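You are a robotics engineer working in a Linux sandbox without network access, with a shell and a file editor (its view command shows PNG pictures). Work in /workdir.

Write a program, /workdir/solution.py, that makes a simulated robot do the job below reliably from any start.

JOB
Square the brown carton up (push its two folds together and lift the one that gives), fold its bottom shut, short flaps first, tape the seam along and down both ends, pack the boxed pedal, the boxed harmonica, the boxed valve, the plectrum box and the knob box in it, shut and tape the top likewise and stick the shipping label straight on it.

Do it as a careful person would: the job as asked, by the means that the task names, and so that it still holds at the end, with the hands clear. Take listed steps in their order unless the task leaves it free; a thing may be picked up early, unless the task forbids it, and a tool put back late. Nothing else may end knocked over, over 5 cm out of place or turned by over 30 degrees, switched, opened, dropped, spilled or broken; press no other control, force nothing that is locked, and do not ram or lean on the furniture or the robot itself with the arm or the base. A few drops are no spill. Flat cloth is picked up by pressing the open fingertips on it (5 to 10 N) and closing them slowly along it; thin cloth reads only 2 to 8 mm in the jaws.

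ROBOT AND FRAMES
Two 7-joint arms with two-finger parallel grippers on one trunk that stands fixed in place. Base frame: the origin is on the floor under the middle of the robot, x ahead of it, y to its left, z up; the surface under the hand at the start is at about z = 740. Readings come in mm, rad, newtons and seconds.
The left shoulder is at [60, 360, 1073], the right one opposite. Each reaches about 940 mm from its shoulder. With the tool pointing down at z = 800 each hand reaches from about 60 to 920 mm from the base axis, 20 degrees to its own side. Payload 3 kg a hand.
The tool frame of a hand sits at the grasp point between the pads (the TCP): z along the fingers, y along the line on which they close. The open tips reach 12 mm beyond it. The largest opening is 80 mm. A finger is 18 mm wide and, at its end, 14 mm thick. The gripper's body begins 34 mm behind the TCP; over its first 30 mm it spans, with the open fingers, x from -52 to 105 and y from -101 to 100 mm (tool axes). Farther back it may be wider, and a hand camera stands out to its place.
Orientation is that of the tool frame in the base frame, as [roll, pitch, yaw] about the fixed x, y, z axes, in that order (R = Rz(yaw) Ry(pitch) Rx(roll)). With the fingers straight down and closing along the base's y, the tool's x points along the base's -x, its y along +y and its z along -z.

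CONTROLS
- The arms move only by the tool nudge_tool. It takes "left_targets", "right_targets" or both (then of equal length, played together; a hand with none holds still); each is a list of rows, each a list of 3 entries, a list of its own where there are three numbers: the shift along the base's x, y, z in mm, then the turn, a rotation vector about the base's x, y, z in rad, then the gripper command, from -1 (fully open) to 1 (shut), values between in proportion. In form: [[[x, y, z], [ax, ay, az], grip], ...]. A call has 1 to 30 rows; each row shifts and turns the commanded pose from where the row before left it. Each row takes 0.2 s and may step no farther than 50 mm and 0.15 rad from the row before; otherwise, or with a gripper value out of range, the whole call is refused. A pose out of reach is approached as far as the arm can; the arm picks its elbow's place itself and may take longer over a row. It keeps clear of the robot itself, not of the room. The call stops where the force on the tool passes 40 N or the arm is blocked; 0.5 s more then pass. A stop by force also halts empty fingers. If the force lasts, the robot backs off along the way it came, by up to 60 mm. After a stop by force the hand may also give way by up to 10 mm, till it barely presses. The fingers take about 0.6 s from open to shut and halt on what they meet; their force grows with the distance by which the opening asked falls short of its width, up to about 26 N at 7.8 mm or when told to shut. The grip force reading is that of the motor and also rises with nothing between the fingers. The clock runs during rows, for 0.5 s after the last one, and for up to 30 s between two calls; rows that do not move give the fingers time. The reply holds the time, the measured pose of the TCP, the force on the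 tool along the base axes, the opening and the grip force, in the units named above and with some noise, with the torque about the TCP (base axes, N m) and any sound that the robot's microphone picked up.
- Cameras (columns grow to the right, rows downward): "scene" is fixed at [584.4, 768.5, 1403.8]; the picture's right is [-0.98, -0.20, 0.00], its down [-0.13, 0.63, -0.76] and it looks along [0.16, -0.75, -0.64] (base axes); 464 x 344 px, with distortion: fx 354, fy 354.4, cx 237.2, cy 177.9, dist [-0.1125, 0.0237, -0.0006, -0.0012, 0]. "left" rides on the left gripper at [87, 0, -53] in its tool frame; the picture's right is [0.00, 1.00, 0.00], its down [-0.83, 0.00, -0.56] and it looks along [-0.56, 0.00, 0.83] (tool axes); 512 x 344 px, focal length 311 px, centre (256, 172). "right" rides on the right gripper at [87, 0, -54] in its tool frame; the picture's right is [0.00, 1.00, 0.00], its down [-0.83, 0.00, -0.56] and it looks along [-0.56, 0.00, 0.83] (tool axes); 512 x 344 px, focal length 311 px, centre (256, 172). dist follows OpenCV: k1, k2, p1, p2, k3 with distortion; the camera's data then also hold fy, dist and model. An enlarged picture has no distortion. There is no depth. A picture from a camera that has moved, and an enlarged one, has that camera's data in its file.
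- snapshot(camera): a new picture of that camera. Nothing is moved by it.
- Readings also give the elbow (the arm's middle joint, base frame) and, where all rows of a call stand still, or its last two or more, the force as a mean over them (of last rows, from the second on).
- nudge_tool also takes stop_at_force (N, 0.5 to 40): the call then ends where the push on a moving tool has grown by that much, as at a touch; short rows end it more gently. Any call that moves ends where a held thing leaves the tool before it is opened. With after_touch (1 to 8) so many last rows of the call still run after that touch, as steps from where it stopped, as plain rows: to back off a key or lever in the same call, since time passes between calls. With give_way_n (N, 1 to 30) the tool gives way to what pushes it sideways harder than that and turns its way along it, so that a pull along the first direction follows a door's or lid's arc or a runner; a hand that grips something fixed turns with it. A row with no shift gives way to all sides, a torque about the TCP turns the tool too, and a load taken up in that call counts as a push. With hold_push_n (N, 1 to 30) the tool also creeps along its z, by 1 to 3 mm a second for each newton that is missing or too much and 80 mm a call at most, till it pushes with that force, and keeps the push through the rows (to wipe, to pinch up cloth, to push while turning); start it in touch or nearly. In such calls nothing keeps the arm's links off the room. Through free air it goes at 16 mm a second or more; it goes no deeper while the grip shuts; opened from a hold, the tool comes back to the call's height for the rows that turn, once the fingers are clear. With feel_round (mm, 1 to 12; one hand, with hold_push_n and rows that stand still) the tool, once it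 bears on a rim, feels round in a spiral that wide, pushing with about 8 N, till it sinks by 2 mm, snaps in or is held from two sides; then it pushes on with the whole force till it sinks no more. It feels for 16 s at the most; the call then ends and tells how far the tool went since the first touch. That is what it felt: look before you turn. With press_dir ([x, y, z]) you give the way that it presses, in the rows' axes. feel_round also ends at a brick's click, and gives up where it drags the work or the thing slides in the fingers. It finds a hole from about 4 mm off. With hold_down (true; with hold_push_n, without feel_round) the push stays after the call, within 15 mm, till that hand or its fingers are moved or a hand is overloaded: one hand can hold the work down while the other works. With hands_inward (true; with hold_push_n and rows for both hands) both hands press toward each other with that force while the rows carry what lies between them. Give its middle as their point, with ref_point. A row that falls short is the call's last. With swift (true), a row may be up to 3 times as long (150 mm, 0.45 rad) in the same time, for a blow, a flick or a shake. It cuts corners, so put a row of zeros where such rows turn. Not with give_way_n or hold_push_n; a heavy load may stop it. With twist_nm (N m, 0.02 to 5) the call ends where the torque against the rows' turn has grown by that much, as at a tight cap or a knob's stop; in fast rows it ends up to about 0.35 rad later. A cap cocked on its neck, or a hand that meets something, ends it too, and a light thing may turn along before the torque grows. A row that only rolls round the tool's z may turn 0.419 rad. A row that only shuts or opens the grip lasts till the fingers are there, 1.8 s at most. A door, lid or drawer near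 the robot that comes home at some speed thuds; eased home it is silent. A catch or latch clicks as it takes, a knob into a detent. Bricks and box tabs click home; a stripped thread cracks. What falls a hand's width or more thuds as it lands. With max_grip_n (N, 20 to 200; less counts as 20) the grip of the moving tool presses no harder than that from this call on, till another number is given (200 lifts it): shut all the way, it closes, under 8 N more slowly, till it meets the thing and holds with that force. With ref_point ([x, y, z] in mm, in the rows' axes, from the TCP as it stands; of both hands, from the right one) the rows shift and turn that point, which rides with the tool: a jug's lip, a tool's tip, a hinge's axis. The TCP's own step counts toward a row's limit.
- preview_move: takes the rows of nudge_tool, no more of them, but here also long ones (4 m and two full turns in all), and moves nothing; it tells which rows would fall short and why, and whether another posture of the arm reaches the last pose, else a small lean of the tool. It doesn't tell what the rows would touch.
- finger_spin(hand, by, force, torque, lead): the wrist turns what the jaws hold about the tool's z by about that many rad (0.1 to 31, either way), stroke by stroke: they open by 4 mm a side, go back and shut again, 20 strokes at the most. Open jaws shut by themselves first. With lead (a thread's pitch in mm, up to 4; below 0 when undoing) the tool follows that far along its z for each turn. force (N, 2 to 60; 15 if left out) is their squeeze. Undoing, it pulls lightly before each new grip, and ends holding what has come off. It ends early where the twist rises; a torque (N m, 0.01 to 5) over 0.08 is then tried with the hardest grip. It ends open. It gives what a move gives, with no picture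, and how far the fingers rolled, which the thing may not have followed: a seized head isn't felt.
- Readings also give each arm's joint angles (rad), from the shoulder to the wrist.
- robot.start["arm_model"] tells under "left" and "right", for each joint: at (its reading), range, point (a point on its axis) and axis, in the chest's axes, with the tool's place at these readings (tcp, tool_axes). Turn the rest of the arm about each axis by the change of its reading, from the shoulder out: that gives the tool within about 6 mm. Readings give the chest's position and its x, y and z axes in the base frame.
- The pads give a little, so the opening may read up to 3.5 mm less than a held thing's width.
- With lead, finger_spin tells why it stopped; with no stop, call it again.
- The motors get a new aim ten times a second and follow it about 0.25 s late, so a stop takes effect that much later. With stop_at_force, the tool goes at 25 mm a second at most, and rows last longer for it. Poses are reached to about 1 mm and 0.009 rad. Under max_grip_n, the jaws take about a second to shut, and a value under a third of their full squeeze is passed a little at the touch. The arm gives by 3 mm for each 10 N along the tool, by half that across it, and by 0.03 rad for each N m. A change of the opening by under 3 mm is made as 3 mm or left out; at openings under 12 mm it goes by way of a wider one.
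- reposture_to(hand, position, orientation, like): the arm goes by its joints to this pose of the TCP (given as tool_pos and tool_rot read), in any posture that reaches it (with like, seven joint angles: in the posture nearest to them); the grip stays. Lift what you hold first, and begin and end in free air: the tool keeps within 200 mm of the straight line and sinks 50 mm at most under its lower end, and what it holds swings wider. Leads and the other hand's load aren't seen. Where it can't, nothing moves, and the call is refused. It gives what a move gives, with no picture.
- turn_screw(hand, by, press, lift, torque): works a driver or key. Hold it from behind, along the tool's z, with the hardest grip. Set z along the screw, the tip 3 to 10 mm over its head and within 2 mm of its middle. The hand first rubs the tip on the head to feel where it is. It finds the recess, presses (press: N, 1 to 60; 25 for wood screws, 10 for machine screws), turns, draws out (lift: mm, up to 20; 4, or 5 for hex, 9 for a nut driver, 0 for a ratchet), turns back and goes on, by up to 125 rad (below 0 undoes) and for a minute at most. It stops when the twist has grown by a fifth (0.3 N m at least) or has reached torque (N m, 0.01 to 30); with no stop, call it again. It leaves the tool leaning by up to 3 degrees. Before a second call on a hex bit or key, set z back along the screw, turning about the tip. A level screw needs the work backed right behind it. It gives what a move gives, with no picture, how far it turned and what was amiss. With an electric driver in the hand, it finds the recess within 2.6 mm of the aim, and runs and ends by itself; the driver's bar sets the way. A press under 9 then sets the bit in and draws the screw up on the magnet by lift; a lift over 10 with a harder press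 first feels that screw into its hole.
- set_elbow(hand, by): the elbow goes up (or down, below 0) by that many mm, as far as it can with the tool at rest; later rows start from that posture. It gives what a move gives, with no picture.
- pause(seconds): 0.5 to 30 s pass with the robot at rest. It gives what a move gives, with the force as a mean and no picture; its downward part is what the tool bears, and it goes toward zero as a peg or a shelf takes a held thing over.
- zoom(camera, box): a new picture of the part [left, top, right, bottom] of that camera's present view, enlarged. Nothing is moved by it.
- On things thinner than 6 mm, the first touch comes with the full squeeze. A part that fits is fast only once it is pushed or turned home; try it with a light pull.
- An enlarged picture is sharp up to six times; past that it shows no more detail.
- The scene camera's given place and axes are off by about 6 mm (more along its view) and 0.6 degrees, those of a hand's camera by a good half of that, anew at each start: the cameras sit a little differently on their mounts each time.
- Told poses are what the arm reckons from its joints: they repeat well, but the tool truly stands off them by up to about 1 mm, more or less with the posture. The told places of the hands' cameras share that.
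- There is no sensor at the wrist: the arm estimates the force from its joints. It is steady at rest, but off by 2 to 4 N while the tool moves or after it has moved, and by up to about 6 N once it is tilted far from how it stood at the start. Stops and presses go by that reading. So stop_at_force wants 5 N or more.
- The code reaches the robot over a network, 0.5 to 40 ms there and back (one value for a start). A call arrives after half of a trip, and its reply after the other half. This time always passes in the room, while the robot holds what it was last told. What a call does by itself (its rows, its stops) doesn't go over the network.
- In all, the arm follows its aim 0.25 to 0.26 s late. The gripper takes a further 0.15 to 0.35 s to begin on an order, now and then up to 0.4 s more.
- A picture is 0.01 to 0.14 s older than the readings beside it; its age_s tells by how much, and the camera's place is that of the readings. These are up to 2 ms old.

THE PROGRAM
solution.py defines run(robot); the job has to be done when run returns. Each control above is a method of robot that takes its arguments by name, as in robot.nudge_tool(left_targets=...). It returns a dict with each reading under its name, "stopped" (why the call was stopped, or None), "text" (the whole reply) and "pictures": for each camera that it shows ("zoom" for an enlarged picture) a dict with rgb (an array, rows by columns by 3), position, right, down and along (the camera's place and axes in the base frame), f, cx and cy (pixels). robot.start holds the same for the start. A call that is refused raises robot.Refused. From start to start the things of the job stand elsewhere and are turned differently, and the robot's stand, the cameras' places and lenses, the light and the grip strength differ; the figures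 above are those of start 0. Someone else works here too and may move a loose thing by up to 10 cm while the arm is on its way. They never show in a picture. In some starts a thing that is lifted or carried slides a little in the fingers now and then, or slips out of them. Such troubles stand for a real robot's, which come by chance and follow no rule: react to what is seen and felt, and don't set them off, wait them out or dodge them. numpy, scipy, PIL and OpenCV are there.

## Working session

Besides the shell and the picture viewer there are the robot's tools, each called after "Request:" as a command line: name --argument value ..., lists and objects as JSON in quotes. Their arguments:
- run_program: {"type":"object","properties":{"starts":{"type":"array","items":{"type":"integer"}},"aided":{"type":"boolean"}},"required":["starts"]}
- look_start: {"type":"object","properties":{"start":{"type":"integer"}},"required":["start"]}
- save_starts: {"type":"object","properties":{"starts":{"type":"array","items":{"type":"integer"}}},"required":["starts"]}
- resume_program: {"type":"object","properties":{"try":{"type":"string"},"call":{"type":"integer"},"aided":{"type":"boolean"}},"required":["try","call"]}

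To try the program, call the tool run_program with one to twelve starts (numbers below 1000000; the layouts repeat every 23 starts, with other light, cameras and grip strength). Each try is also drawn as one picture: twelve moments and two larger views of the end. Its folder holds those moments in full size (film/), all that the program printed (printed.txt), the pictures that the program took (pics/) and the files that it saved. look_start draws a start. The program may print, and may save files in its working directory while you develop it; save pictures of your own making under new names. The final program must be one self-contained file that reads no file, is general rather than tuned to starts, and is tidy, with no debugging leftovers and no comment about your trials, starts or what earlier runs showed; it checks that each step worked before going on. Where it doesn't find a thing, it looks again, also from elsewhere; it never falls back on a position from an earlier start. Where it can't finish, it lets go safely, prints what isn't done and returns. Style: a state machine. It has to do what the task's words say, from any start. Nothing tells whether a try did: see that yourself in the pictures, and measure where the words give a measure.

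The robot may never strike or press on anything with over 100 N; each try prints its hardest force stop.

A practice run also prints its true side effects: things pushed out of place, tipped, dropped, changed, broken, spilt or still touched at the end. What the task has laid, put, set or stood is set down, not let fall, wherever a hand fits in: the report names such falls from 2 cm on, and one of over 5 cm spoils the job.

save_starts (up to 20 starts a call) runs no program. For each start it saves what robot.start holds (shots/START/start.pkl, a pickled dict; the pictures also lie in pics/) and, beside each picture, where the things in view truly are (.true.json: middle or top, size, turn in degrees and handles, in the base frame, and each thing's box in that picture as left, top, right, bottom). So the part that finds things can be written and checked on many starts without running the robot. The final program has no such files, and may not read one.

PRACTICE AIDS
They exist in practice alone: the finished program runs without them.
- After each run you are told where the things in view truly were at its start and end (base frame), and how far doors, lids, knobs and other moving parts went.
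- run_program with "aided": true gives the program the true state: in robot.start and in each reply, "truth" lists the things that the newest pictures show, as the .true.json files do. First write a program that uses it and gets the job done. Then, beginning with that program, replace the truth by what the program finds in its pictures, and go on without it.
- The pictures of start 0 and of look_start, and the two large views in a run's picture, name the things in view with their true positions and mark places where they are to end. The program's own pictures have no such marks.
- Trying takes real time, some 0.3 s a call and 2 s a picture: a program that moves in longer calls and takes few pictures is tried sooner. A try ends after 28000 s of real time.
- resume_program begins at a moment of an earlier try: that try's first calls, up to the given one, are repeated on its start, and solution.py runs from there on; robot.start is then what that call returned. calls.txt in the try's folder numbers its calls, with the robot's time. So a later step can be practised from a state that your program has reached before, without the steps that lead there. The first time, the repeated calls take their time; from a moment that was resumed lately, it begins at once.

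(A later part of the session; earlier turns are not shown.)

```bash
cd /workdir && cat src/p2* && sed -n 1,260p src/p4*
```

```text
# ---------------------------------------------------------------------------- pictures

class View:
    """A hand camera's picture. mount corrects the camera's told place (mm) and axes (degrees)."""

    def __init__(self, picture, mount):
        self.picture = picture
        self.remount(mount)
        self.log = np.log(picture["rgb"].astype(np.float32) + 10)
        red, green, blue = cv2.split(self.log)
        self.channels = cv2.merge([(red + green + blue) / 3, 2 * (red - green), 2 * (green - blue)])
        self.clear = np.zeros(red.shape, np.float32)       # what the open fingers leave free
        self.clear[3:-3, 3:-3] = 1
        self.clear[int(picture["cy"]) + 90:, np.abs(np.arange(red.shape[1]) - picture["cx"]) > 108] = 0
        self.slopes = {}

    def remount(self, mount):
        told = np.array([self.picture[axis] for axis in ("right", "down", "along")])
        self.eye = self.picture["position"] + mount[:3] @ told
        self.axes = Rotation.from_rotvec(mount[3:], degrees=True).as_matrix() @ told
        self.centre = vec(self.picture["cx"], self.picture["cy"]) - 0.5

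    def project(self, points):
        ahead = (points - self.eye) @ self.axes.T
        return ahead[..., :2] / np.maximum(ahead[..., 2:], 1) * self.picture["f"] + self.centre

    def on_level(self, pixels, z):
        """Where the rays through these pixels meet the height z."""
        rays = (pixels - self.centre) / self.picture["f"] @ self.axes[:2] + self.axes[2]
        return self.eye + rays * (z - self.eye[2]) / rays[..., 2:]

    def sample(self, image, pixels):
        flat = pixels.reshape(-1, 2).astype(np.float32)
        grid = np.pad(flat, ((0, -len(flat) % 256), (0, 0))).reshape(-1, 256, 2)
        values = cv2.remap(image, grid, None, cv2.INTER_LINEAR).reshape(grid.size // 2, -1)
        return values[:len(flat)].reshape(pixels.shape[:-1] + image.shape[2:])

    def shows(self, pixels):
        return self.sample(self.clear, pixels) > 0.9

    def contrast(self, strokes, blur, samples=8):
        """How strong an edge runs along each stroke (a pair of pixels)."""
        if blur not in self.slopes:
            smooth = cv2.GaussianBlur(self.channels, (0, 0), blur)
            self.slopes[blur] = [slope * self.clear[..., None] * blur for slope in np.gradient(smooth, axis=(1, 0))]
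        start, end = strokes[..., :1, :], strokes[..., 1:, :]
        pixels = start + (end - start) * ((np.arange(samples) + 0.5) / samples)[:, None]
        across = normals(strokes)
        step = sum(self.sample(slope, pixels).mean(-2) * across[..., i:i + 1]
                   for i, slope in enumerate(self.slopes[blur]))
        return np.linalg.norm(step, axis=-1)


def normals(strokes):
    along = strokes[..., 1, :] - strokes[..., 0, :]
    return unit(np.stack([-along[..., 1], along[..., 0]], -1) + 1e-9)


def cut_up(edges, length):
    """Edges (pairs of points) cut into pieces of about this length."""
    pieces = []
    for start, end in edges:
        marks = np.linspace(start, end, max(1, round(math.dist(start, end) / length)) + 1)
        pieces += zip(marks, marks[1:])
    return np.array(pieces).reshape(-1, 2, 3)


def search(view, pieces, guess, reach, turn, step=3.0, tries=6):
    """Score and pose (x, y, yaw), within reach and turn of the guess, at which the pieces lie best on edges."""
    radius = np.linalg.norm(pieces[..., :2], axis=-1).max()
    scale = view.picture["f"] / np.linalg.norm(placed(pieces.mean((0, 1)), guess) - view.eye)
    blur = round(max(1.0, 0.5 * step * scale), 1)
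    offsets = np.arange(-round(reach / step), round(reach / step) + 1) * step
    shifts = np.array([(guess[0] + x, guess[1] + y, 0) for x in offsets for y in offsets])
    found = []
    for yaw in guess[2] + np.linspace(-turn, turn, 2 * math.ceil(math.radians(turn) * radius / step / 1.4) + 1):
        strokes = view.project(placed(pieces, (0, 0, yaw)) + shifts[:, None, None])
        scores = np.log(view.contrast(strokes, blur, 3 if step > 3 else 6) + 0.008).mean(-1)
        for _ in range(2):
            best = scores.argmax()
            found.append((scores[best], vec(*shifts[best, :2], yaw)))
            scores[np.linalg.norm(shifts - shifts[best], axis=1) < 3 * step] = -np.inf
    found.sort(key=lambda entry: -entry[0])
    if step <= 1.5:
        return found[0]
    finer = math.degrees(1.5 * step / radius)
    return max((search(view, pieces, pose, step, finer, step / 2, 1) for _, pose in found[:tries]),
               key=lambda entry: entry[0])


def adjust(views, strokes_at, start, spread, reaches=(3, 2, 1.5)):
    """Fit parameters so that strokes_at(parameters), one array for each view, lie on the pictures' edges.

    spread is how far each parameter may be expected to be from start. Returns the parameters and the
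    share of the strokes that found an edge.
    """
    values = start
    for reach in reaches:
        shifts = np.linspace(-reach, reach, int(8 * reach) + 1)
        strokes = strokes_at(values)
        strength = np.hstack([view.contrast(own + shifts[:, None, None, None] * normals(own)[:, None], 0.9)
                              for view, own in zip(views, strokes)])
        shown = np.hstack([view.shows(own).all(-1) for view, own in zip(views, strokes)])
        peak = strength.argmax(0)
        found = shown & (peak > 0) & (peak < len(shifts) - 1) & (strength.max(0) > 0.012)
        across = normals(np.vstack(strokes))
        edge = np.vstack(strokes).mean(1) + shifts[peak, None] * across
        weight = found * np.sqrt(np.minimum(strength.max(0) / 0.06, 1))

        def misses(trial):
            return ((np.vstack(strokes_at(trial)).mean(1) - edge) * across).sum(1)

        values = least_squares(lambda trial: np.r_[weight * misses(trial), 0.3 * (trial - start) / spread],
                               values, loss="soft_l1", f_scale=0.4, x_scale=spread).x
    return values, (found & (np.abs(misses(values)) < 1)).sum() / max(shown.sum(), len(shown) / 2)


# ---------------------------------------------------------------------------- the things of the job

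def rectangle(half_x, half_y, z, length):
    corners = [(half_x, half_y, z), (-half_x, half_y, z), (-half_x, -half_y, z), (half_x, -half_y, z)]
    return cut_up(zip(corners, corners[1:] + corners[:1]), length)


def circle(z, radius, count):
    points = [(radius * cosd(angle), radius * sind(angle), z) for angle in np.linspace(0, 360, count + 1)]
    return np.array(list(zip(points, points[1:])))


def flat_outline(length):
    """Edges and slots of the flat carton about its middle; its folds lie to the left and right."""
    def point(x, y):
        return x, y, np.interp(y, (35, 185), (752.5, 747.3))

    edges = [(point(-47, 185.3), point(47, 185.3)), (point(-50, -185.7), point(50, -185.7))]
    for sign in (1, -1):
        for hinge, tip, right, left in ((50.5, 126.7, -182.4, 32.8), (47, 122.8, 37.2, 182)):
            edges.append((point(sign * tip, right), point(sign * tip, left)))
            edges += [(point(sign * (hinge + 4), y), point(sign * (tip - 2), y)) for y in (right, left)]
    return cut_up(edges, length)


def gun_outline(up):
    """The edges of the tape gun that show from this direction.

    Its own frame has the middle of the roll in the origin, the roller ahead, the hub on top and the plate underneath.
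    """
    def handle(sides, front):
        end = np.linspace(*(vec(-187.5, *side) for side in sides), 7)[[1, -2]]
        return np.vstack([cut_up([((-182, *side), (front, *side)) for side in sides], 20), [end]])

    if up[2] > 0.7:
        return np.vstack([circle(27, 36.5, 16), circle(27, 54.8, 20), handle([(-16, 14), (-37.5, 14)], -70)])
    if up[2] < -0.7:
        plate = [(x, y, -27) for x, y in ((114, -58), (35, 11), (-75, 11), (-75, -45), (66, -60), (108, -70))]
        return np.vstack([cut_up(zip(plate, plate[1:]), 22), circle(-24, 36.5, 16)[1:7], circle(-24, 54.8, 20)[1:9],
                          handle([(-16, -10), (-37.5, -10)], -82)])
    rims, y = np.vstack([circle(z, 54.8, 20) for z in (-24, 24)]), -26.7 + 7 * np.sign(up[1])
    return np.vstack([rims[rims.mean(1) @ up > 10], handle([(y, -14), (y, 18)], -82)])


# How the gun can rest: its axes and the height of its roll's middle. It belongs on its plate.
GUN_RESTS = {"plate": (np.eye(3), 767), "hub": (rot(X, 180), 766),
             "roll": (rot(Y, -21.6) @ rot(X, -90), 795), "roller": (rot(Y, -6.6) @ rot(X, 90), 799)}
GUN_OUTLINE = gun_outline(Z) + 767 * Z
GUN_SHAPE = np.vstack([gun_outline(Z), gun_outline(-Z)])[:, 0] * vec(1, 1, 0)
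GUN_TAIL = vec(-189, -26.7, 2)
GUN_GRIP = vec(-69, -26.7, 770)        # with a finger against the roll, which keeps the gun from twisting
GUN_SLANT = 17.4                        # of the fingers on the handle, so that its tail rests on the hand
ROLLER = vec(-167.9, -33.3, 53.3)       # middle of the gun's roller, in the frame of the tool that holds it
BOARD_LEVEL = 746.0
FLOOR_LEVEL = 743.5                     # in the middle of the upright carton
BENCH_LEVEL = 880.0                     # of the benches at both ends of the table
LABEL_LEVEL = 815.0
LABEL_ASIDE = 36.0                      # of the stuck label's middle from the seam
SHUT = (90, 90, 90, 90)                 # angles of the flaps under the tape
AJAR = (90, 90, 45, 45)                 # and as they spring back without it
CORNERS = np.array(list(itertools.product((-0.5, 0.5), repeat=3)))

# Logarithms of red / green and green / blue, less those of the carton.
COLOURS = {"card": (0.03, 0.05), "pale": (-0.2, -0.28), "red": (0.72, -0.19), "teal": (-0.72, -0.3),
           "yellow": (-0.03, 0.85), "orange": (0.36, 0.6), "blue": (-0.52, -0.78)}


@dataclass(frozen=True)
class Goods:
    name: str
    size: tuple
    colour: str


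GOODS = PEDAL, HARMONICA, VALVE, PLECTRUMS, KNOBS = (
    Goods("boxed pedal", (100, 50, 36), "teal"), Goods("boxed harmonica", (105, 30, 22), "red"),
    Goods("boxed valve", (72, 26, 26), "yellow"), Goods("plectrum box", (42, 36, 20), "orange"),
    Goods("knob box", (42, 40, 24), "blue"))

# The goods are stacked in the middle, where the hand fits in and no flap sweeps. For each: how far it lies
# toward the near end from the pedal, how far to the left of the seam, and how high it may reach.
PACKING = {PEDAL: (0, 10, 790), HARMONICA: (-14, 10, 812), VALVE: (13, 10, 816),
           PLECTRUMS: (1, -12, 838), KNOBS: (1, 33, 838)}


@dataclass(frozen=True)
class Block:
    centre: np.ndarray
    axes: np.ndarray
    size: tuple

    def placed(self, points):
        return self.centre + points @ self.axes.T

    def corners(self):
        return self.placed(CORNERS * self.size)

    def pieces(self):
        return self.placed(block_outline(self.size))

    def gap(self, points):
        """How far the nearest of the points stays outside."""
        return (np.abs((points - self.centre) @ self.axes) - vec(*self.size) / 2).max(-1).min()

    def top(self):
        return self.corners()[:, 2].max()

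    def resting_on(self, levels):
        """The block laid flat on the nearest of the levels, if it all but lies there."""
        z = min((level + self.size[2] / 2 for level in levels), key=lambda z: abs(z - self.centre[2] - 2))
        if abs(z - self.centre[2] - 2) > 15 or self.axes[2, 2] < cosd(12):
            return self
        return Block(vec(*self.centre[:2], z), frame(Z, x=self.axes[:, 0]), self.size)

    def hides(self, points, eye):
        start, ray = (points - self.centre) @ self.axes, (eye - points) @ self.axes + 1e-9
        half = vec(*self.size) / 2 - 0.3
        enter, leave = np.sort([(-half - start) / ray, (half - start) / ray], axis=0)
        return np.maximum(enter.max(1), 0) < np.minimum(leave.min(1), 1)


@functools.cache
def block_outline(size):
    edges = [(a * size, b * size) for a, b in itertools.combinations(CORNERS, 2) if np.sum(a != b) == 1]
    return cut_up([(a + (b - a) * 0.04, b + (a - b) * 0.04) for a, b in edges if math.dist(a, b) > 10], max(size) / 4)


def in_sight(pieces, blocks, eye):
    return ~np.any([block.hides(pieces.mean(1), eye) for block in blocks], axis=0)


@dataclass(frozen=True)
class Carton:
    """The opened carton. Its stance is "lying" (open toward the robot), "bottom up" or "upright".

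    flaps are the angles of the near, far, left and right upper flap: 0 upright, 90 shut, below 0 spread.
    skew is what the corners lack of a right angle.
    """
    x: float
    y: float
    yaw: float
    stance: str
    flaps: tuple = (0, 0, 0, 0)
    skew: float = 0

    @property
    def near(self):
        return rot(Z, self.yaw) @ -X

    @property
    def left(self):
        return rot(Z, self.yaw) @ Y

    @property
    def shut(self):
        return self.flaps == SHUT

    @property
    def rim(self):
        return TABLE + (103 if self.stance == "upright" else 177)

    def point(self, near, left, up):
        """A point given from the middle of the rim."""
        return vec(self.x, self.y, self.rim + up) + near * self.near + left * self.left

    def on_flap(self, outward, angle, radius, proud):
        """The point radius from the hinge of the flap on the outward side and proud of its middle plane."""
        half, height = (111.75, -4) if abs(outward @ self.near) > 0.7 else (76.7, 0)
        return (self.point(0, 0, height) + outward * (half - radius * sind(angle) + proud * cosd(angle))
                + Z * (radius * cosd(angle) + proud * sind(angle)))

    def blocks(self):
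        """The four upper flaps, the walls, the lower flaps and, on a shut carton, the tape."""
        axes, middle = rot(Z, self.yaw), self.point(0, 0, -50.5)
        if self.stance == "lying":
            axes, middle[2] = axes @ np.column_stack([-Y, Z, -X]), TABLE + 1.75 + 76.75 * cosd(self.skew)
        across, up = axes @ vec(sind(self.skew), cosd(self.skew), 0), axes[:, 2]
        sides = [(sign * 111.75 * axes[:, 0], across, 150, 47) for sign in (-1, 1)]
        sides += [(sign * 76.75 * across, axes[:, 0], 220, 50.5) for sign in (1, -1)]
        upper, walls, lower = [], [], []
        for (offset, along, width, half), angle in zip(sides, self.flaps):
            outward = unit(offset - along * (offset @ along))
            walls.append(Block(middle + offset, np.column_stack([along, up, outward]), (width, 2 * half, 3.5)))
            for flaps, end, fold in ((upper, up, angle), (lower, -up, 90 if self.stance == "upright" else 0)):
                away = end * cosd(fold) - outward * sind(fold)
                flaps.append(Block(middle + offset + half * end + 38.3 * away,
                                   np.column_stack([along, away, np.cross(along, away)]), (width - 6, 75, 3.5)))
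        tape = [Block(self.point(0, 0, -29), axes, (228, 48, 63))] if self.shut else []
        return upper + walls + lower + tape

    def bounds(self):
        turn = rot(Z, self.yaw)
        corners = np.vstack([block.corners() for block in self.blocks()]) @ turn
        return Block(turn @ (corners.min(0) + corners.max(0)) / 2, turn, tuple(np.ptp(corners, axis=0)))


# ---------------------------------------------------------------------------- finding them

def camera_aim(hand, target, distance, tilt, bearing, turn):
    """The aim that puts the camera at distance from target, tilted from above toward bearing.

    A bearing of 0 is the robot's side and 90 its left; turn is that of the hand about the vertical.
    """
    mounted = np.column_stack([Y, vec(-0.826, 0, -0.5636), vec(-0.5636, 0, 0.826)])
    homeward = unit((shoulder(hand) - target) * vec(1, 1, 0))
    for give in np.arange(0, 1.5, 0.03):
        back = unit(vec(-cosd(bearing) * sind(tilt), sind(bearing) * sind(tilt), cosd(tilt)) + give * homeward)
        camera = frame(-back, x=np.cross(rot(Z, turn) @ X, -back))
        axes = Rotation.from_matrix(camera @ mounted.T).as_matrix()
        aim = Aim(target + distance * back - axes @ vec(87, 0, -53.5), axes, 80)
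        if in_reach(hand, aim):
            break
    return aim


def hull_of(pixels):
    return cv2.convexHull(pixels.astype(np.float32))


def overlap(hull, pixels):
    """Shared area of a hull and that of the pixels, as a share of the area that they cover."""
    other = hull_of(pixels)
    shared = cv2.intersectConvexConvex(hull, other)[0]
    return shared / (cv2.contourArea(hull) + cv2.contourArea(other) - shared)


class Eyes:
    """Finds the things of the job with the hands' cameras."""

    def __init__(self, arms):
        self.arms = arms
        self.mount = {hand: np.zeros(6) for hand in SIDE}
        self.brown = {}

    def snap(self, hand):
        self.arms.settle(hand)
        return View(self.arms.robot.snapshot(camera=hand)["pictures"][hand], self.mount[hand])

    def look(self, hand, target, distance, tilt, bearing, turn):
        aim, now = camera_aim(hand, target, distance, tilt, bearing, turn), self.arms.aim[hand]
        rise = aim.at[2] - now.at[2]
        corner = leaned(hand, now.moved(rise * Z) if rise > 0 else aim.moved(-rise * Z))
        self.arms.move(hand, *([corner] if min(aim.at[2], now.at[2]) < 1030 else []), aim)
        return self.snap(hand)

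    def fit(self, views, pieces, pose):
        """Pose (x, y, yaw) and support of an outline that lies about at pose."""
        return adjust(views, lambda trial: [view.project(placed(pieces, trial)) for view in views], pose, vec(4, 4, 2))

    def patches(self, hand, view, colour):
        """Hulls of the patches of one colour."""
        tint = cv2.GaussianBlur(view.channels, (0, 0), 0.8)[..., 1:] / 2 - self.brown[hand]
        nearest = np.linalg.norm(tint[:, :, None] - vec(*COLOURS.values()), axis=-1).argmin(-1)
        mask = ((nearest == list(COLOURS).index(colour)) & (view.channels[..., 0] > 3.2)).astype(np.uint8)
        thin = 3 if colour == "orange" else 2       # red beside yellow blurs into a line of orange
        square = np.ones((thin, thin), np.uint8)
        mask = cv2.dilate(cv2.erode(mask, square, anchor=(0, 0)), square, anchor=(thin - 1, thin - 1))
        count, labels = cv2.connectedComponents(cv2.dilate(mask, np.ones((3, 3), np.uint8)))
        found = [np.argwhere((labels == label) & (mask > 0))[:, ::-1] for label in range(1, count)]
        return [hull_of(pixels) for pixels in found if len(pixels) > 60]
```

```bash
cd /workdir && sed -n 260,579p src/p4*
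```

```text
        return [hull_of(pixels) for pixels in found if len(pixels) > 60]

    def flat(self, guess):
        """Pose of the flat carton, looked for around the guess and then to either side of it."""
        for aside in (0, 150, -150):
            view = self.look("left", vec(guess[0], guess[1] + aside, TABLE), 470, 8, 0, -180)
            _, pose = search(view, flat_outline(70), vec(guess[0], guess[1] + aside, 0), 140, 35, 5, 12)
            pose, support = self.fit([view], flat_outline(35), pose)
            if support > 0.5:
                return pose
        raise Setback("the flat carton is not to be seen")

    def calibrate(self, hand, flat):
        """Learn how a camera sits, and how it sees brown, from three sides of the flat carton."""
        side, middle, pieces = SIDE[hand], vec(flat[0], flat[1], 750), flat_outline(35)
        self.mount[hand] = np.zeros(6)
        views = [self.look(hand, middle - 25 * X, 380, 0, 0, -180 * side),
                 self.look(hand, middle, 420, 25, 70 * side, -90 * side),
                 self.look(hand, middle, 380, 32, 0, 0)]
        corners, seen = rectangle(110, 170, 750, 400)[:, 0], []
        for view in views:
            pose = search(view, pieces, flat, 15, 2)[1]

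            def strokes(mount):
                view.remount(mount)
                return [view.project(placed(pieces, pose))]

            mount, support = adjust([view], strokes, np.zeros(6), vec(4, 4, 6, 0.4, 0.4, 0.4), (4, 3, 2, 1.5))
            if support < 0.6:
                raise Setback(f"the {hand} camera does not see the flat carton where it was")
            view.remount(mount)
            seen.append(view.project(placed(corners, pose)))

        def misses(values):
            for view in views:
                view.remount(values[3:])
            pixels = [view.project(placed(corners, values[:3])) for view in views]
            return np.r_[np.ravel(np.subtract(pixels, seen)), values[3:6] / 4, values[6:] / 0.25]

        values = least_squares(misses, np.r_[flat, np.zeros(6)]).x
        if np.abs(misses(values)).max() > 4:
            raise Setback("the flat carton moved between two pictures")
        self.mount[hand] = values[3:]
        spots = placed(vec(*itertools.product(range(-40, 41, 5), range(-120, 121, 5), [750])), flat)
        self.brown[hand] = np.median(views[0].sample(views[0].channels, views[0].project(spots)), axis=0)[1:] / 2
        return values[:3]

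    def board(self, flat):
        """Pose of the board with the goods, to the left of the flat carton, and of the table's corner beside it."""
        rim = np.vstack([rectangle(155, 85, 749, 50), rectangle(151, 81, 749, 50)])
        edges = cut_up([((0, -4, TABLE), (0, -250, TABLE)), ((190, 0, TABLE), (4, 0, TABLE))], 25)
        inward = 7 * np.cross(Z, unit(edges[:, 1] - edges[:, 0]))
        corners = vec(*itertools.product(flat[0] - np.arange(40, 330, 4), flat[1] + np.arange(330, 590, 4), [0]))
        for bearing, distance in ((0, 430), (0, 520), (90, 520)):
            view = self.look("left", vec(flat[0], flat[1] + 330, TABLE), distance, 14, bearing, -90)
            warmth = cv2.blur(view.channels[..., 1:].sum(-1), (5, 5))       # the table is browner than the floor
            inner, outer = (view.project(corners[:, None] + edges.mean(1) + side * inward) for side in (1, -1))
            steps = np.clip(view.sample(warmth, inner) - view.sample(warmth, outer), -0.3, 0.3)
            rough = corners[(steps * view.shows(inner) * view.shows(outer)).sum(1).argmax()]
            corner, backing = self.fit([view], edges, search(view, edges, rough, 9, 2)[1])
            board, support = self.fit([view], rim, search(view, rim, corner + vec(205, -140, 0), 55, 20, 4, 12)[1])
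            if min(support, backing) > 0.4:
                return board, corner
        raise Setback("the goods board is not to be seen near the table's corner")

    def gun(self, guess):
        """Pose of the tape gun, which has to lie on its plate."""
        for aside, distance in ((0, 330), (0, 480), (150, 480)):
            view = self.look("right", vec(guess[0] - 40, guess[1] + aside, 780), distance, 12, 0, 90)
            for hull in self.patches("right", view, "red"):
                spots = view.on_level(hull[:, 0], 794)[:, :2].astype(np.float32)
                (x, y), radius = cv2.minEnclosingCircle(spots)
                if 28 < radius < 48 and cv2.contourArea(spots) > 2.2 * radius ** 2:
                    pose, support = self.fit([view], GUN_OUTLINE, search(view, GUN_OUTLINE, vec(x, y, 0), 6, 180)[1])
                    if support > 0.6:
                        return vec(pose[0], pose[1], wrapped(pose[2], 360))
        raise Setback("the tape gun is not to be seen lying on the table")

    def fallen_gun(self, place):
        """The block that the gun's roll fills, in the gun's axes, however it has come to rest around this place."""
        for aside in (60, -130, 250):
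            first = self.look("right", vec(place[0] + 30, place[1] + aside, 780), 480, 12, 0, 90)
            rough = guess_gun(first, self.patches("right", first, "red"))
            if rough:
                middle = rough.placed(vec(-50, -15, 0))
                views = [self.look("right", middle, 380, tilt, -90, 90) for tilt in (0, 30)]
                guesses = [rough, *(guess_gun(view, self.patches("right", view, "red")) for view in views)]
                gun, support = max((fit_gun(views, guess) for guess in guesses if guess), key=lambda fit: fit[1])
                if support > 0.5:
                    return gun
        raise Setback("the tape gun is not to be seen on the table")

    def gun_lies_at(self, pose):
        """Whether the right camera, from where it is, shows the gun's hub in its place."""
        view = self.snap("right")
        hub = view.project(placed(circle(794, 36.5, 16)[:, 0], pose))
        return any(overlap(hull, hub) > 0.6 for hull in self.patches("right", view, "red"))

    def label(self, guess, distance):
        """Pose of the label on its feeder; its free end points back along its x."""
        for further, bearing in ((0, 40), (100, 0), (200, 80)):
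            view = self.look("right", vec(*guess[:2], LABEL_LEVEL), distance + further, 18, bearing, 90)
            pose, support = fit_label(view, LABEL_LEVEL, vec(guess[0], guess[1], 0), 140, 50)
            if support > 0.55:
                return pose
        raise Setback("the label is not to be seen on its feeder")

    def label_lies_at(self, pose):
        """Whether the right camera, from where it is, shows the white label on its dark feeder."""
        view = self.snap("right")
        spots = view.project(placed(rectangle(30, 20, LABEL_LEVEL, 5)[:, 0], pose))
        return np.median(view.sample(view.channels[..., 0], spots)) > np.median(view.channels[..., 0]) + 0.45

    def stuck_label(self, carton):
        """Pose of the label on the shut carton."""
        guess = vec(*carton.point(0, LABEL_ASIDE, 0)[:2], carton.yaw)
        for tilt, bearing in ((10, 90), (30, 0)):
            view = self.look("left", vec(*guess[:2], carton.rim), 280, tilt, bearing, -90)
            pose, support = fit_label(view, carton.rim + 2, guess, 48, 25)
            if support > 0.55:
                return pose
        raise Setback("the label is not to be seen on the carton")

    def carton(self, guess):
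        """The opened carton, with the angles of its flaps and corners."""
        middle = vec(guess.x, guess.y, 830 if guess.stance == "lying" else guess.rim - 20)
        found, guesses = [], [guess]
        if min(guess.flaps[2:]) > 30:       # the long flaps are folded, and the tape may or may not hold them
            guesses.append(replace(guess, flaps=AJAR if guess.shut else SHUT))
        for distance, bearing, reach, turn in ((380, 40, 21, 6), (450, 10, 120, 30), (420, 70, 120, 90)):
            views = [self.look("left", middle, distance, 10, 90, -90),
                     self.look("left", middle, distance, 45, bearing, -bearing)]
            carton, support = max((fit_carton(views, trial, reach, turn) for trial in guesses), key=lambda fit: fit[1])
            again = any(np.allclose(other, (carton.x, carton.y, 2 * carton.yaw), atol=5) for other in found)
            if support > (0.38 if again else 0.55):
                return carton
            found.append((carton.x, carton.y, 2 * carton.yaw))
            if guess.stance == "lying":
                guesses = [replace(guess, skew=skew) for skew in (0, 30, 62)]
        raise Setback("the carton is not to be seen as it should stand")

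    def goods(self, item, places):
        """The block that an item fills; it is looked for at each of the places in turn."""
        for place, tilt in itertools.chain(zip(places, itertools.repeat(18)), zip(places, itertools.repeat(50))):
            first = self.look("left", place, 380, tilt, 0, 0)
            for hull in self.likely(first, item, place):
                spot = first.on_level(hull[:, 0].mean(0), place[2])
                second = self.look("left", spot, 230 if spot[2] < 775 else 260, 18, 90, -90)
                for other in self.likely(second, item, spot):
                    block = fit_goods([first, second], [hull, other], item, spot)
                    if block:
                        return block
        raise Setback(f"the {item.name} is not to be seen")

    def lies_at(self, item, block):
        """Whether the left camera, from where it is, shows an item in its place."""
        view = self.snap("left")
        corners = view.project(block.corners())
        return any(overlap(hull, pixels) > 0.7 for hull in self.patches("left", view, item.colour)
                   for pixels in (corners, corners[1::2]))

    def likely(self, view, item, place):
        """Up to two patches that have an item's colour and about its size, the nearest to the place first."""
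        found = []
        for hull in self.patches("left", view, item.colour):
            spots = view.on_level(hull[:, 0], place[2]).astype(np.float32)
            if 0.3 < cv2.contourArea(spots[:, :2].copy()) / (item.size[0] * item.size[1]) < 3.5:
                found.append((math.dist(spots.mean(0), place), hull))
        return [hull for _, hull in sorted(found, key=lambda entry: entry[0])[:2]]

    def tape_cover(self, carton):
        """The shares of the seam, and of the way down the near and the far end, that show tape."""
        def share(view, spots):
            """The tape is yellower than the card; that step is looked for along its left edge."""
            across = view.project(spots[:, None] + np.arange(54, -12, -2)[:, None] * carton.left)
            tint = view.sample(cv2.blur(view.channels[..., 2], (3, 3)) / 2, across)
            steps = max((tint[:, k + 9:k + 17].mean(1) - tint[:, k:k + 8].mean(1) for k in range(16)), key=np.median)
            return float(np.mean(np.abs(steps) > 0.05))

        above = self.look("left", carton.point(40, 0, 0), 330, 40, 0, 0)
        beyond = self.look("left", carton.point(-113, 0, -25), 260, 62, 125, -125)
        return (share(above, np.linspace(carton.point(-108, 0, 2), carton.point(108, 0, 2), 36)),
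                share(above, np.linspace(carton.point(113.5, 0, -12), carton.point(113.5, 0, -44), 9)),
                share(beyond, np.linspace(carton.point(-113.5, 0, -12), carton.point(-113.5, 0, -44), 9)))


def fit_label(view, level, guess, reach, turn):
    """Pose of the label and the support for it. Being bright, it may look a little larger than it is."""
    def strokes(values):
        return [view.project(placed(rectangle(57, 38, level, 25) * (1 + vec(1 / 57, 1 / 38, 0) * values[3]), values))]

    rough = search(view, rectangle(57, 38, level, 25), guess, reach, turn, 4, 12)[1]
    values, support = adjust([view], strokes, np.r_[rough, 0], vec(4, 4, 2, 1))
    return values[:3], support


def guess_gun(view, hulls):
    """The gun as it best explains a picture, with one of these patches for its handle; None if none is long enough."""
    found = [(-np.inf, None)]
    for hull, (axes, height) in itertools.product(hulls, GUN_RESTS.values()):
        tail, pieces = axes @ GUN_TAIL + height * Z, gun_outline(axes[2]) @ axes.T + height * Z
        spots = view.on_level(hull[:, 0], tail[2] + 8)[:, :2].astype(np.float32)
        middle, sides, angle = cv2.minAreaRect(spots)
        if 60 < max(sides) < 260 and max(sides) > 1.7 * min(sides):
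            for yaw in angle + 90 * (sides[0] < sides[1]) + vec(0, 180):
                x, y, _ = placed(-tail - max(sides) / 2 * X, (*middle, yaw))
                score, (x, y, yaw) = search(view, pieces, vec(x, y, yaw), 18, 10)
                found.append((score, Block(vec(x, y, height), rot(Z, yaw) @ axes, (110, 110, 54))))
    return max(found, key=lambda entry: entry[0])[1]


def fit_gun(views, guess):
    """The gun as the pictures show it, tilted as it may be, and the support for that."""
    def gun_at(values):
        return replace(guess, centre=guess.centre + values[:3],
                       axes=Rotation.from_rotvec(values[3:], degrees=True).as_matrix() @ guess.axes)

    pieces = gun_outline(guess.axes[2])
    values, support = adjust(views, lambda trial: [view.project(gun_at(trial).placed(pieces)) for view in views],
                             np.zeros(6), vec(6, 6, 4, 4, 4, 3), (7, 5, 3, 2, 1.5))
    return gun_at(values), support


def fit_carton(views, guess, reach, turn):
    """The carton as two pictures show it, and the support for that."""
    def visible(view, carton, parts=slice(None)):
        blocks = carton.blocks()
        pieces = np.vstack([block.pieces() for block in blocks[parts]])
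        return pieces, in_sight(pieces, blocks, view.eye)

    def evidence(carton, parts=slice(None)):
        total = 0
        for view in views[carton.stance == "lying":]:       # from above, a lying carton shows little of its walls
            pieces, sight = visible(view, carton, parts)
            strokes = view.project(pieces)
            sight &= view.shows(strokes).all(-1)
            total += np.log((view.contrast(strokes, 1.2) + 0.008) / 0.03)[sight].sum()
        return total

    def with_flap(carton, index, angle):
        return replace(carton, flaps=carton.flaps[:index] + (angle,) + carton.flaps[index + 1:])

    def slid(carton, view, reach, turn):
        pieces, sight = visible(view, carton)
        pieces = placed(pieces[sight] - vec(carton.x, carton.y, 0), (0, 0, -carton.yaw))
        x, y, yaw = search(view, pieces[::1 if reach < 30 else 2], vec(carton.x, carton.y, carton.yaw), reach, turn,
                           3 if reach < 30 else 6)[1]
        return replace(carton, x=x, y=y, yaw=yaw)

    def sheared(carton, skew, face):
        """The lying carton with another skew; what lies face over its middle stays in place."""
        x, y, _ = carton.point(0, face * (sind(skew) - sind(carton.skew)), 0)
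        return replace(carton, x=x, y=y, skew=skew)

    def bent(carton):
        if carton.stance == "lying":
            return max((sheared(carton, round(carton.skew) + change, face)
                        for change in range(-20, 21, 2) for face in (0, 76.75)),
                       key=lambda trial: evidence(trial) - surprise(trial))
        for index in () if guess.shut else (2, 3, 0, 1):
            carton = max((with_flap(carton, index, angle) for angle in np.arange(-75, 100, 2.5)),
                         key=lambda trial: evidence(trial, slice(index, index + 1)) - surprise(trial))
        return carton

    def surprise(carton):
        changes = np.r_[np.subtract(carton.flaps, guess.flaps), 4 * (carton.skew - guess.skew)]
        return 2 * np.sqrt(np.maximum(np.abs(changes) - 12, 0)).sum()

    carton = max((bent(slid(guess, view, reach, turn)) for view in views), key=lambda trial: evidence(trial) - surprise(trial))
    carton = bent(slid(carton, views[0], 6, 2))
    sights = [visible(view, carton)[1] for view in views]

    def carton_at(values):
        flaps = guess.flaps if guess.shut or guess.stance == "lying" else tuple(values[3:7])
        return Carton(*values[:3], carton.stance, flaps, values[7])

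    def strokes(values):
        pieces = np.vstack([block.pieces() for block in carton_at(values).blocks()])
        return [view.project(pieces[sight]) for view, sight in zip(views, sights)]

    values, support = adjust(views, strokes, vec(carton.x, carton.y, carton.yaw, *carton.flaps, carton.skew),
                             vec(3, 3, 1, 3, 3, 3, 3, 2), (2, 1.5))
    return carton_at(values), support


def fit_goods(views, hulls, item, place):
    """The block that a patch in each of two pictures shows, or None where the two disagree."""
    ways = vec(*((cosd(angle), sind(angle)) for angle in range(0, 360, 10))).T
    extents = np.hstack([(hull[:, 0] @ ways).max(0) + 0.5 for hull in hulls])
    spots = views[-1].on_level(hulls[-1][:, 0], place[2])[:, :2].astype(np.float32)
    (x, y), sides, yaw = cv2.minAreaRect(spots)
    yaw += 90 * (sides[0] < sides[1])

    def block_at(values, size):
        return Block(values[:3], Rotation.from_euler("xyz", values[3:6], degrees=True).as_matrix(), size)

    def misses(values, size):
        """A patch holds the lit top and may hold the shaded sides; blur swells it by the last of the values."""
        reach = np.hstack([view.project(block_at(values, size).corners()) @ ways for view in views]) + values[6]
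        top, whole = reach[1::2].max(0), reach.max(0)
        return np.r_[extents - np.clip(extents, top, whole), 0.05 * (extents - top), values[3:5], values[6]]

    def refined(size):
        fit = min((least_squares(misses, vec(x, y, place[2], 0, 0, yaw + aside, 0), args=(size,), loss="soft_l1")
                   for aside in (0, 90)), key=lambda trial: trial.cost)
        lid = rectangle(size[0] / 2, size[1] / 2, size[2] / 2, max(size) / 5)

        def strokes(values):
            block, swollen = block_at(values, size), lid * (1 + values[6] * vec(2, 2, 0) / size)
            return [view.project(block.placed(swollen)) for view in views]

        values, support = adjust(views, strokes, np.r_[fit.x[:6], 0], vec(2, 2, 2, 0.2, 0.2, 2, 0.25), (3, 2))
        values[6] = fit.x[6]
        unusual = 0.1 * (size != item.size) + 0.01 * math.hypot(*values[3:5])
        return support - np.abs(misses(values, size)).mean() / 2 - unusual, block_at(values, size)

    long, wide, high = item.size
    score, block = max(map(refined, {(long, wide, high), (long, high, wide), (wide, high, long)}),
                       key=lambda entry: entry[0])
    return block if score > 0 else None
```

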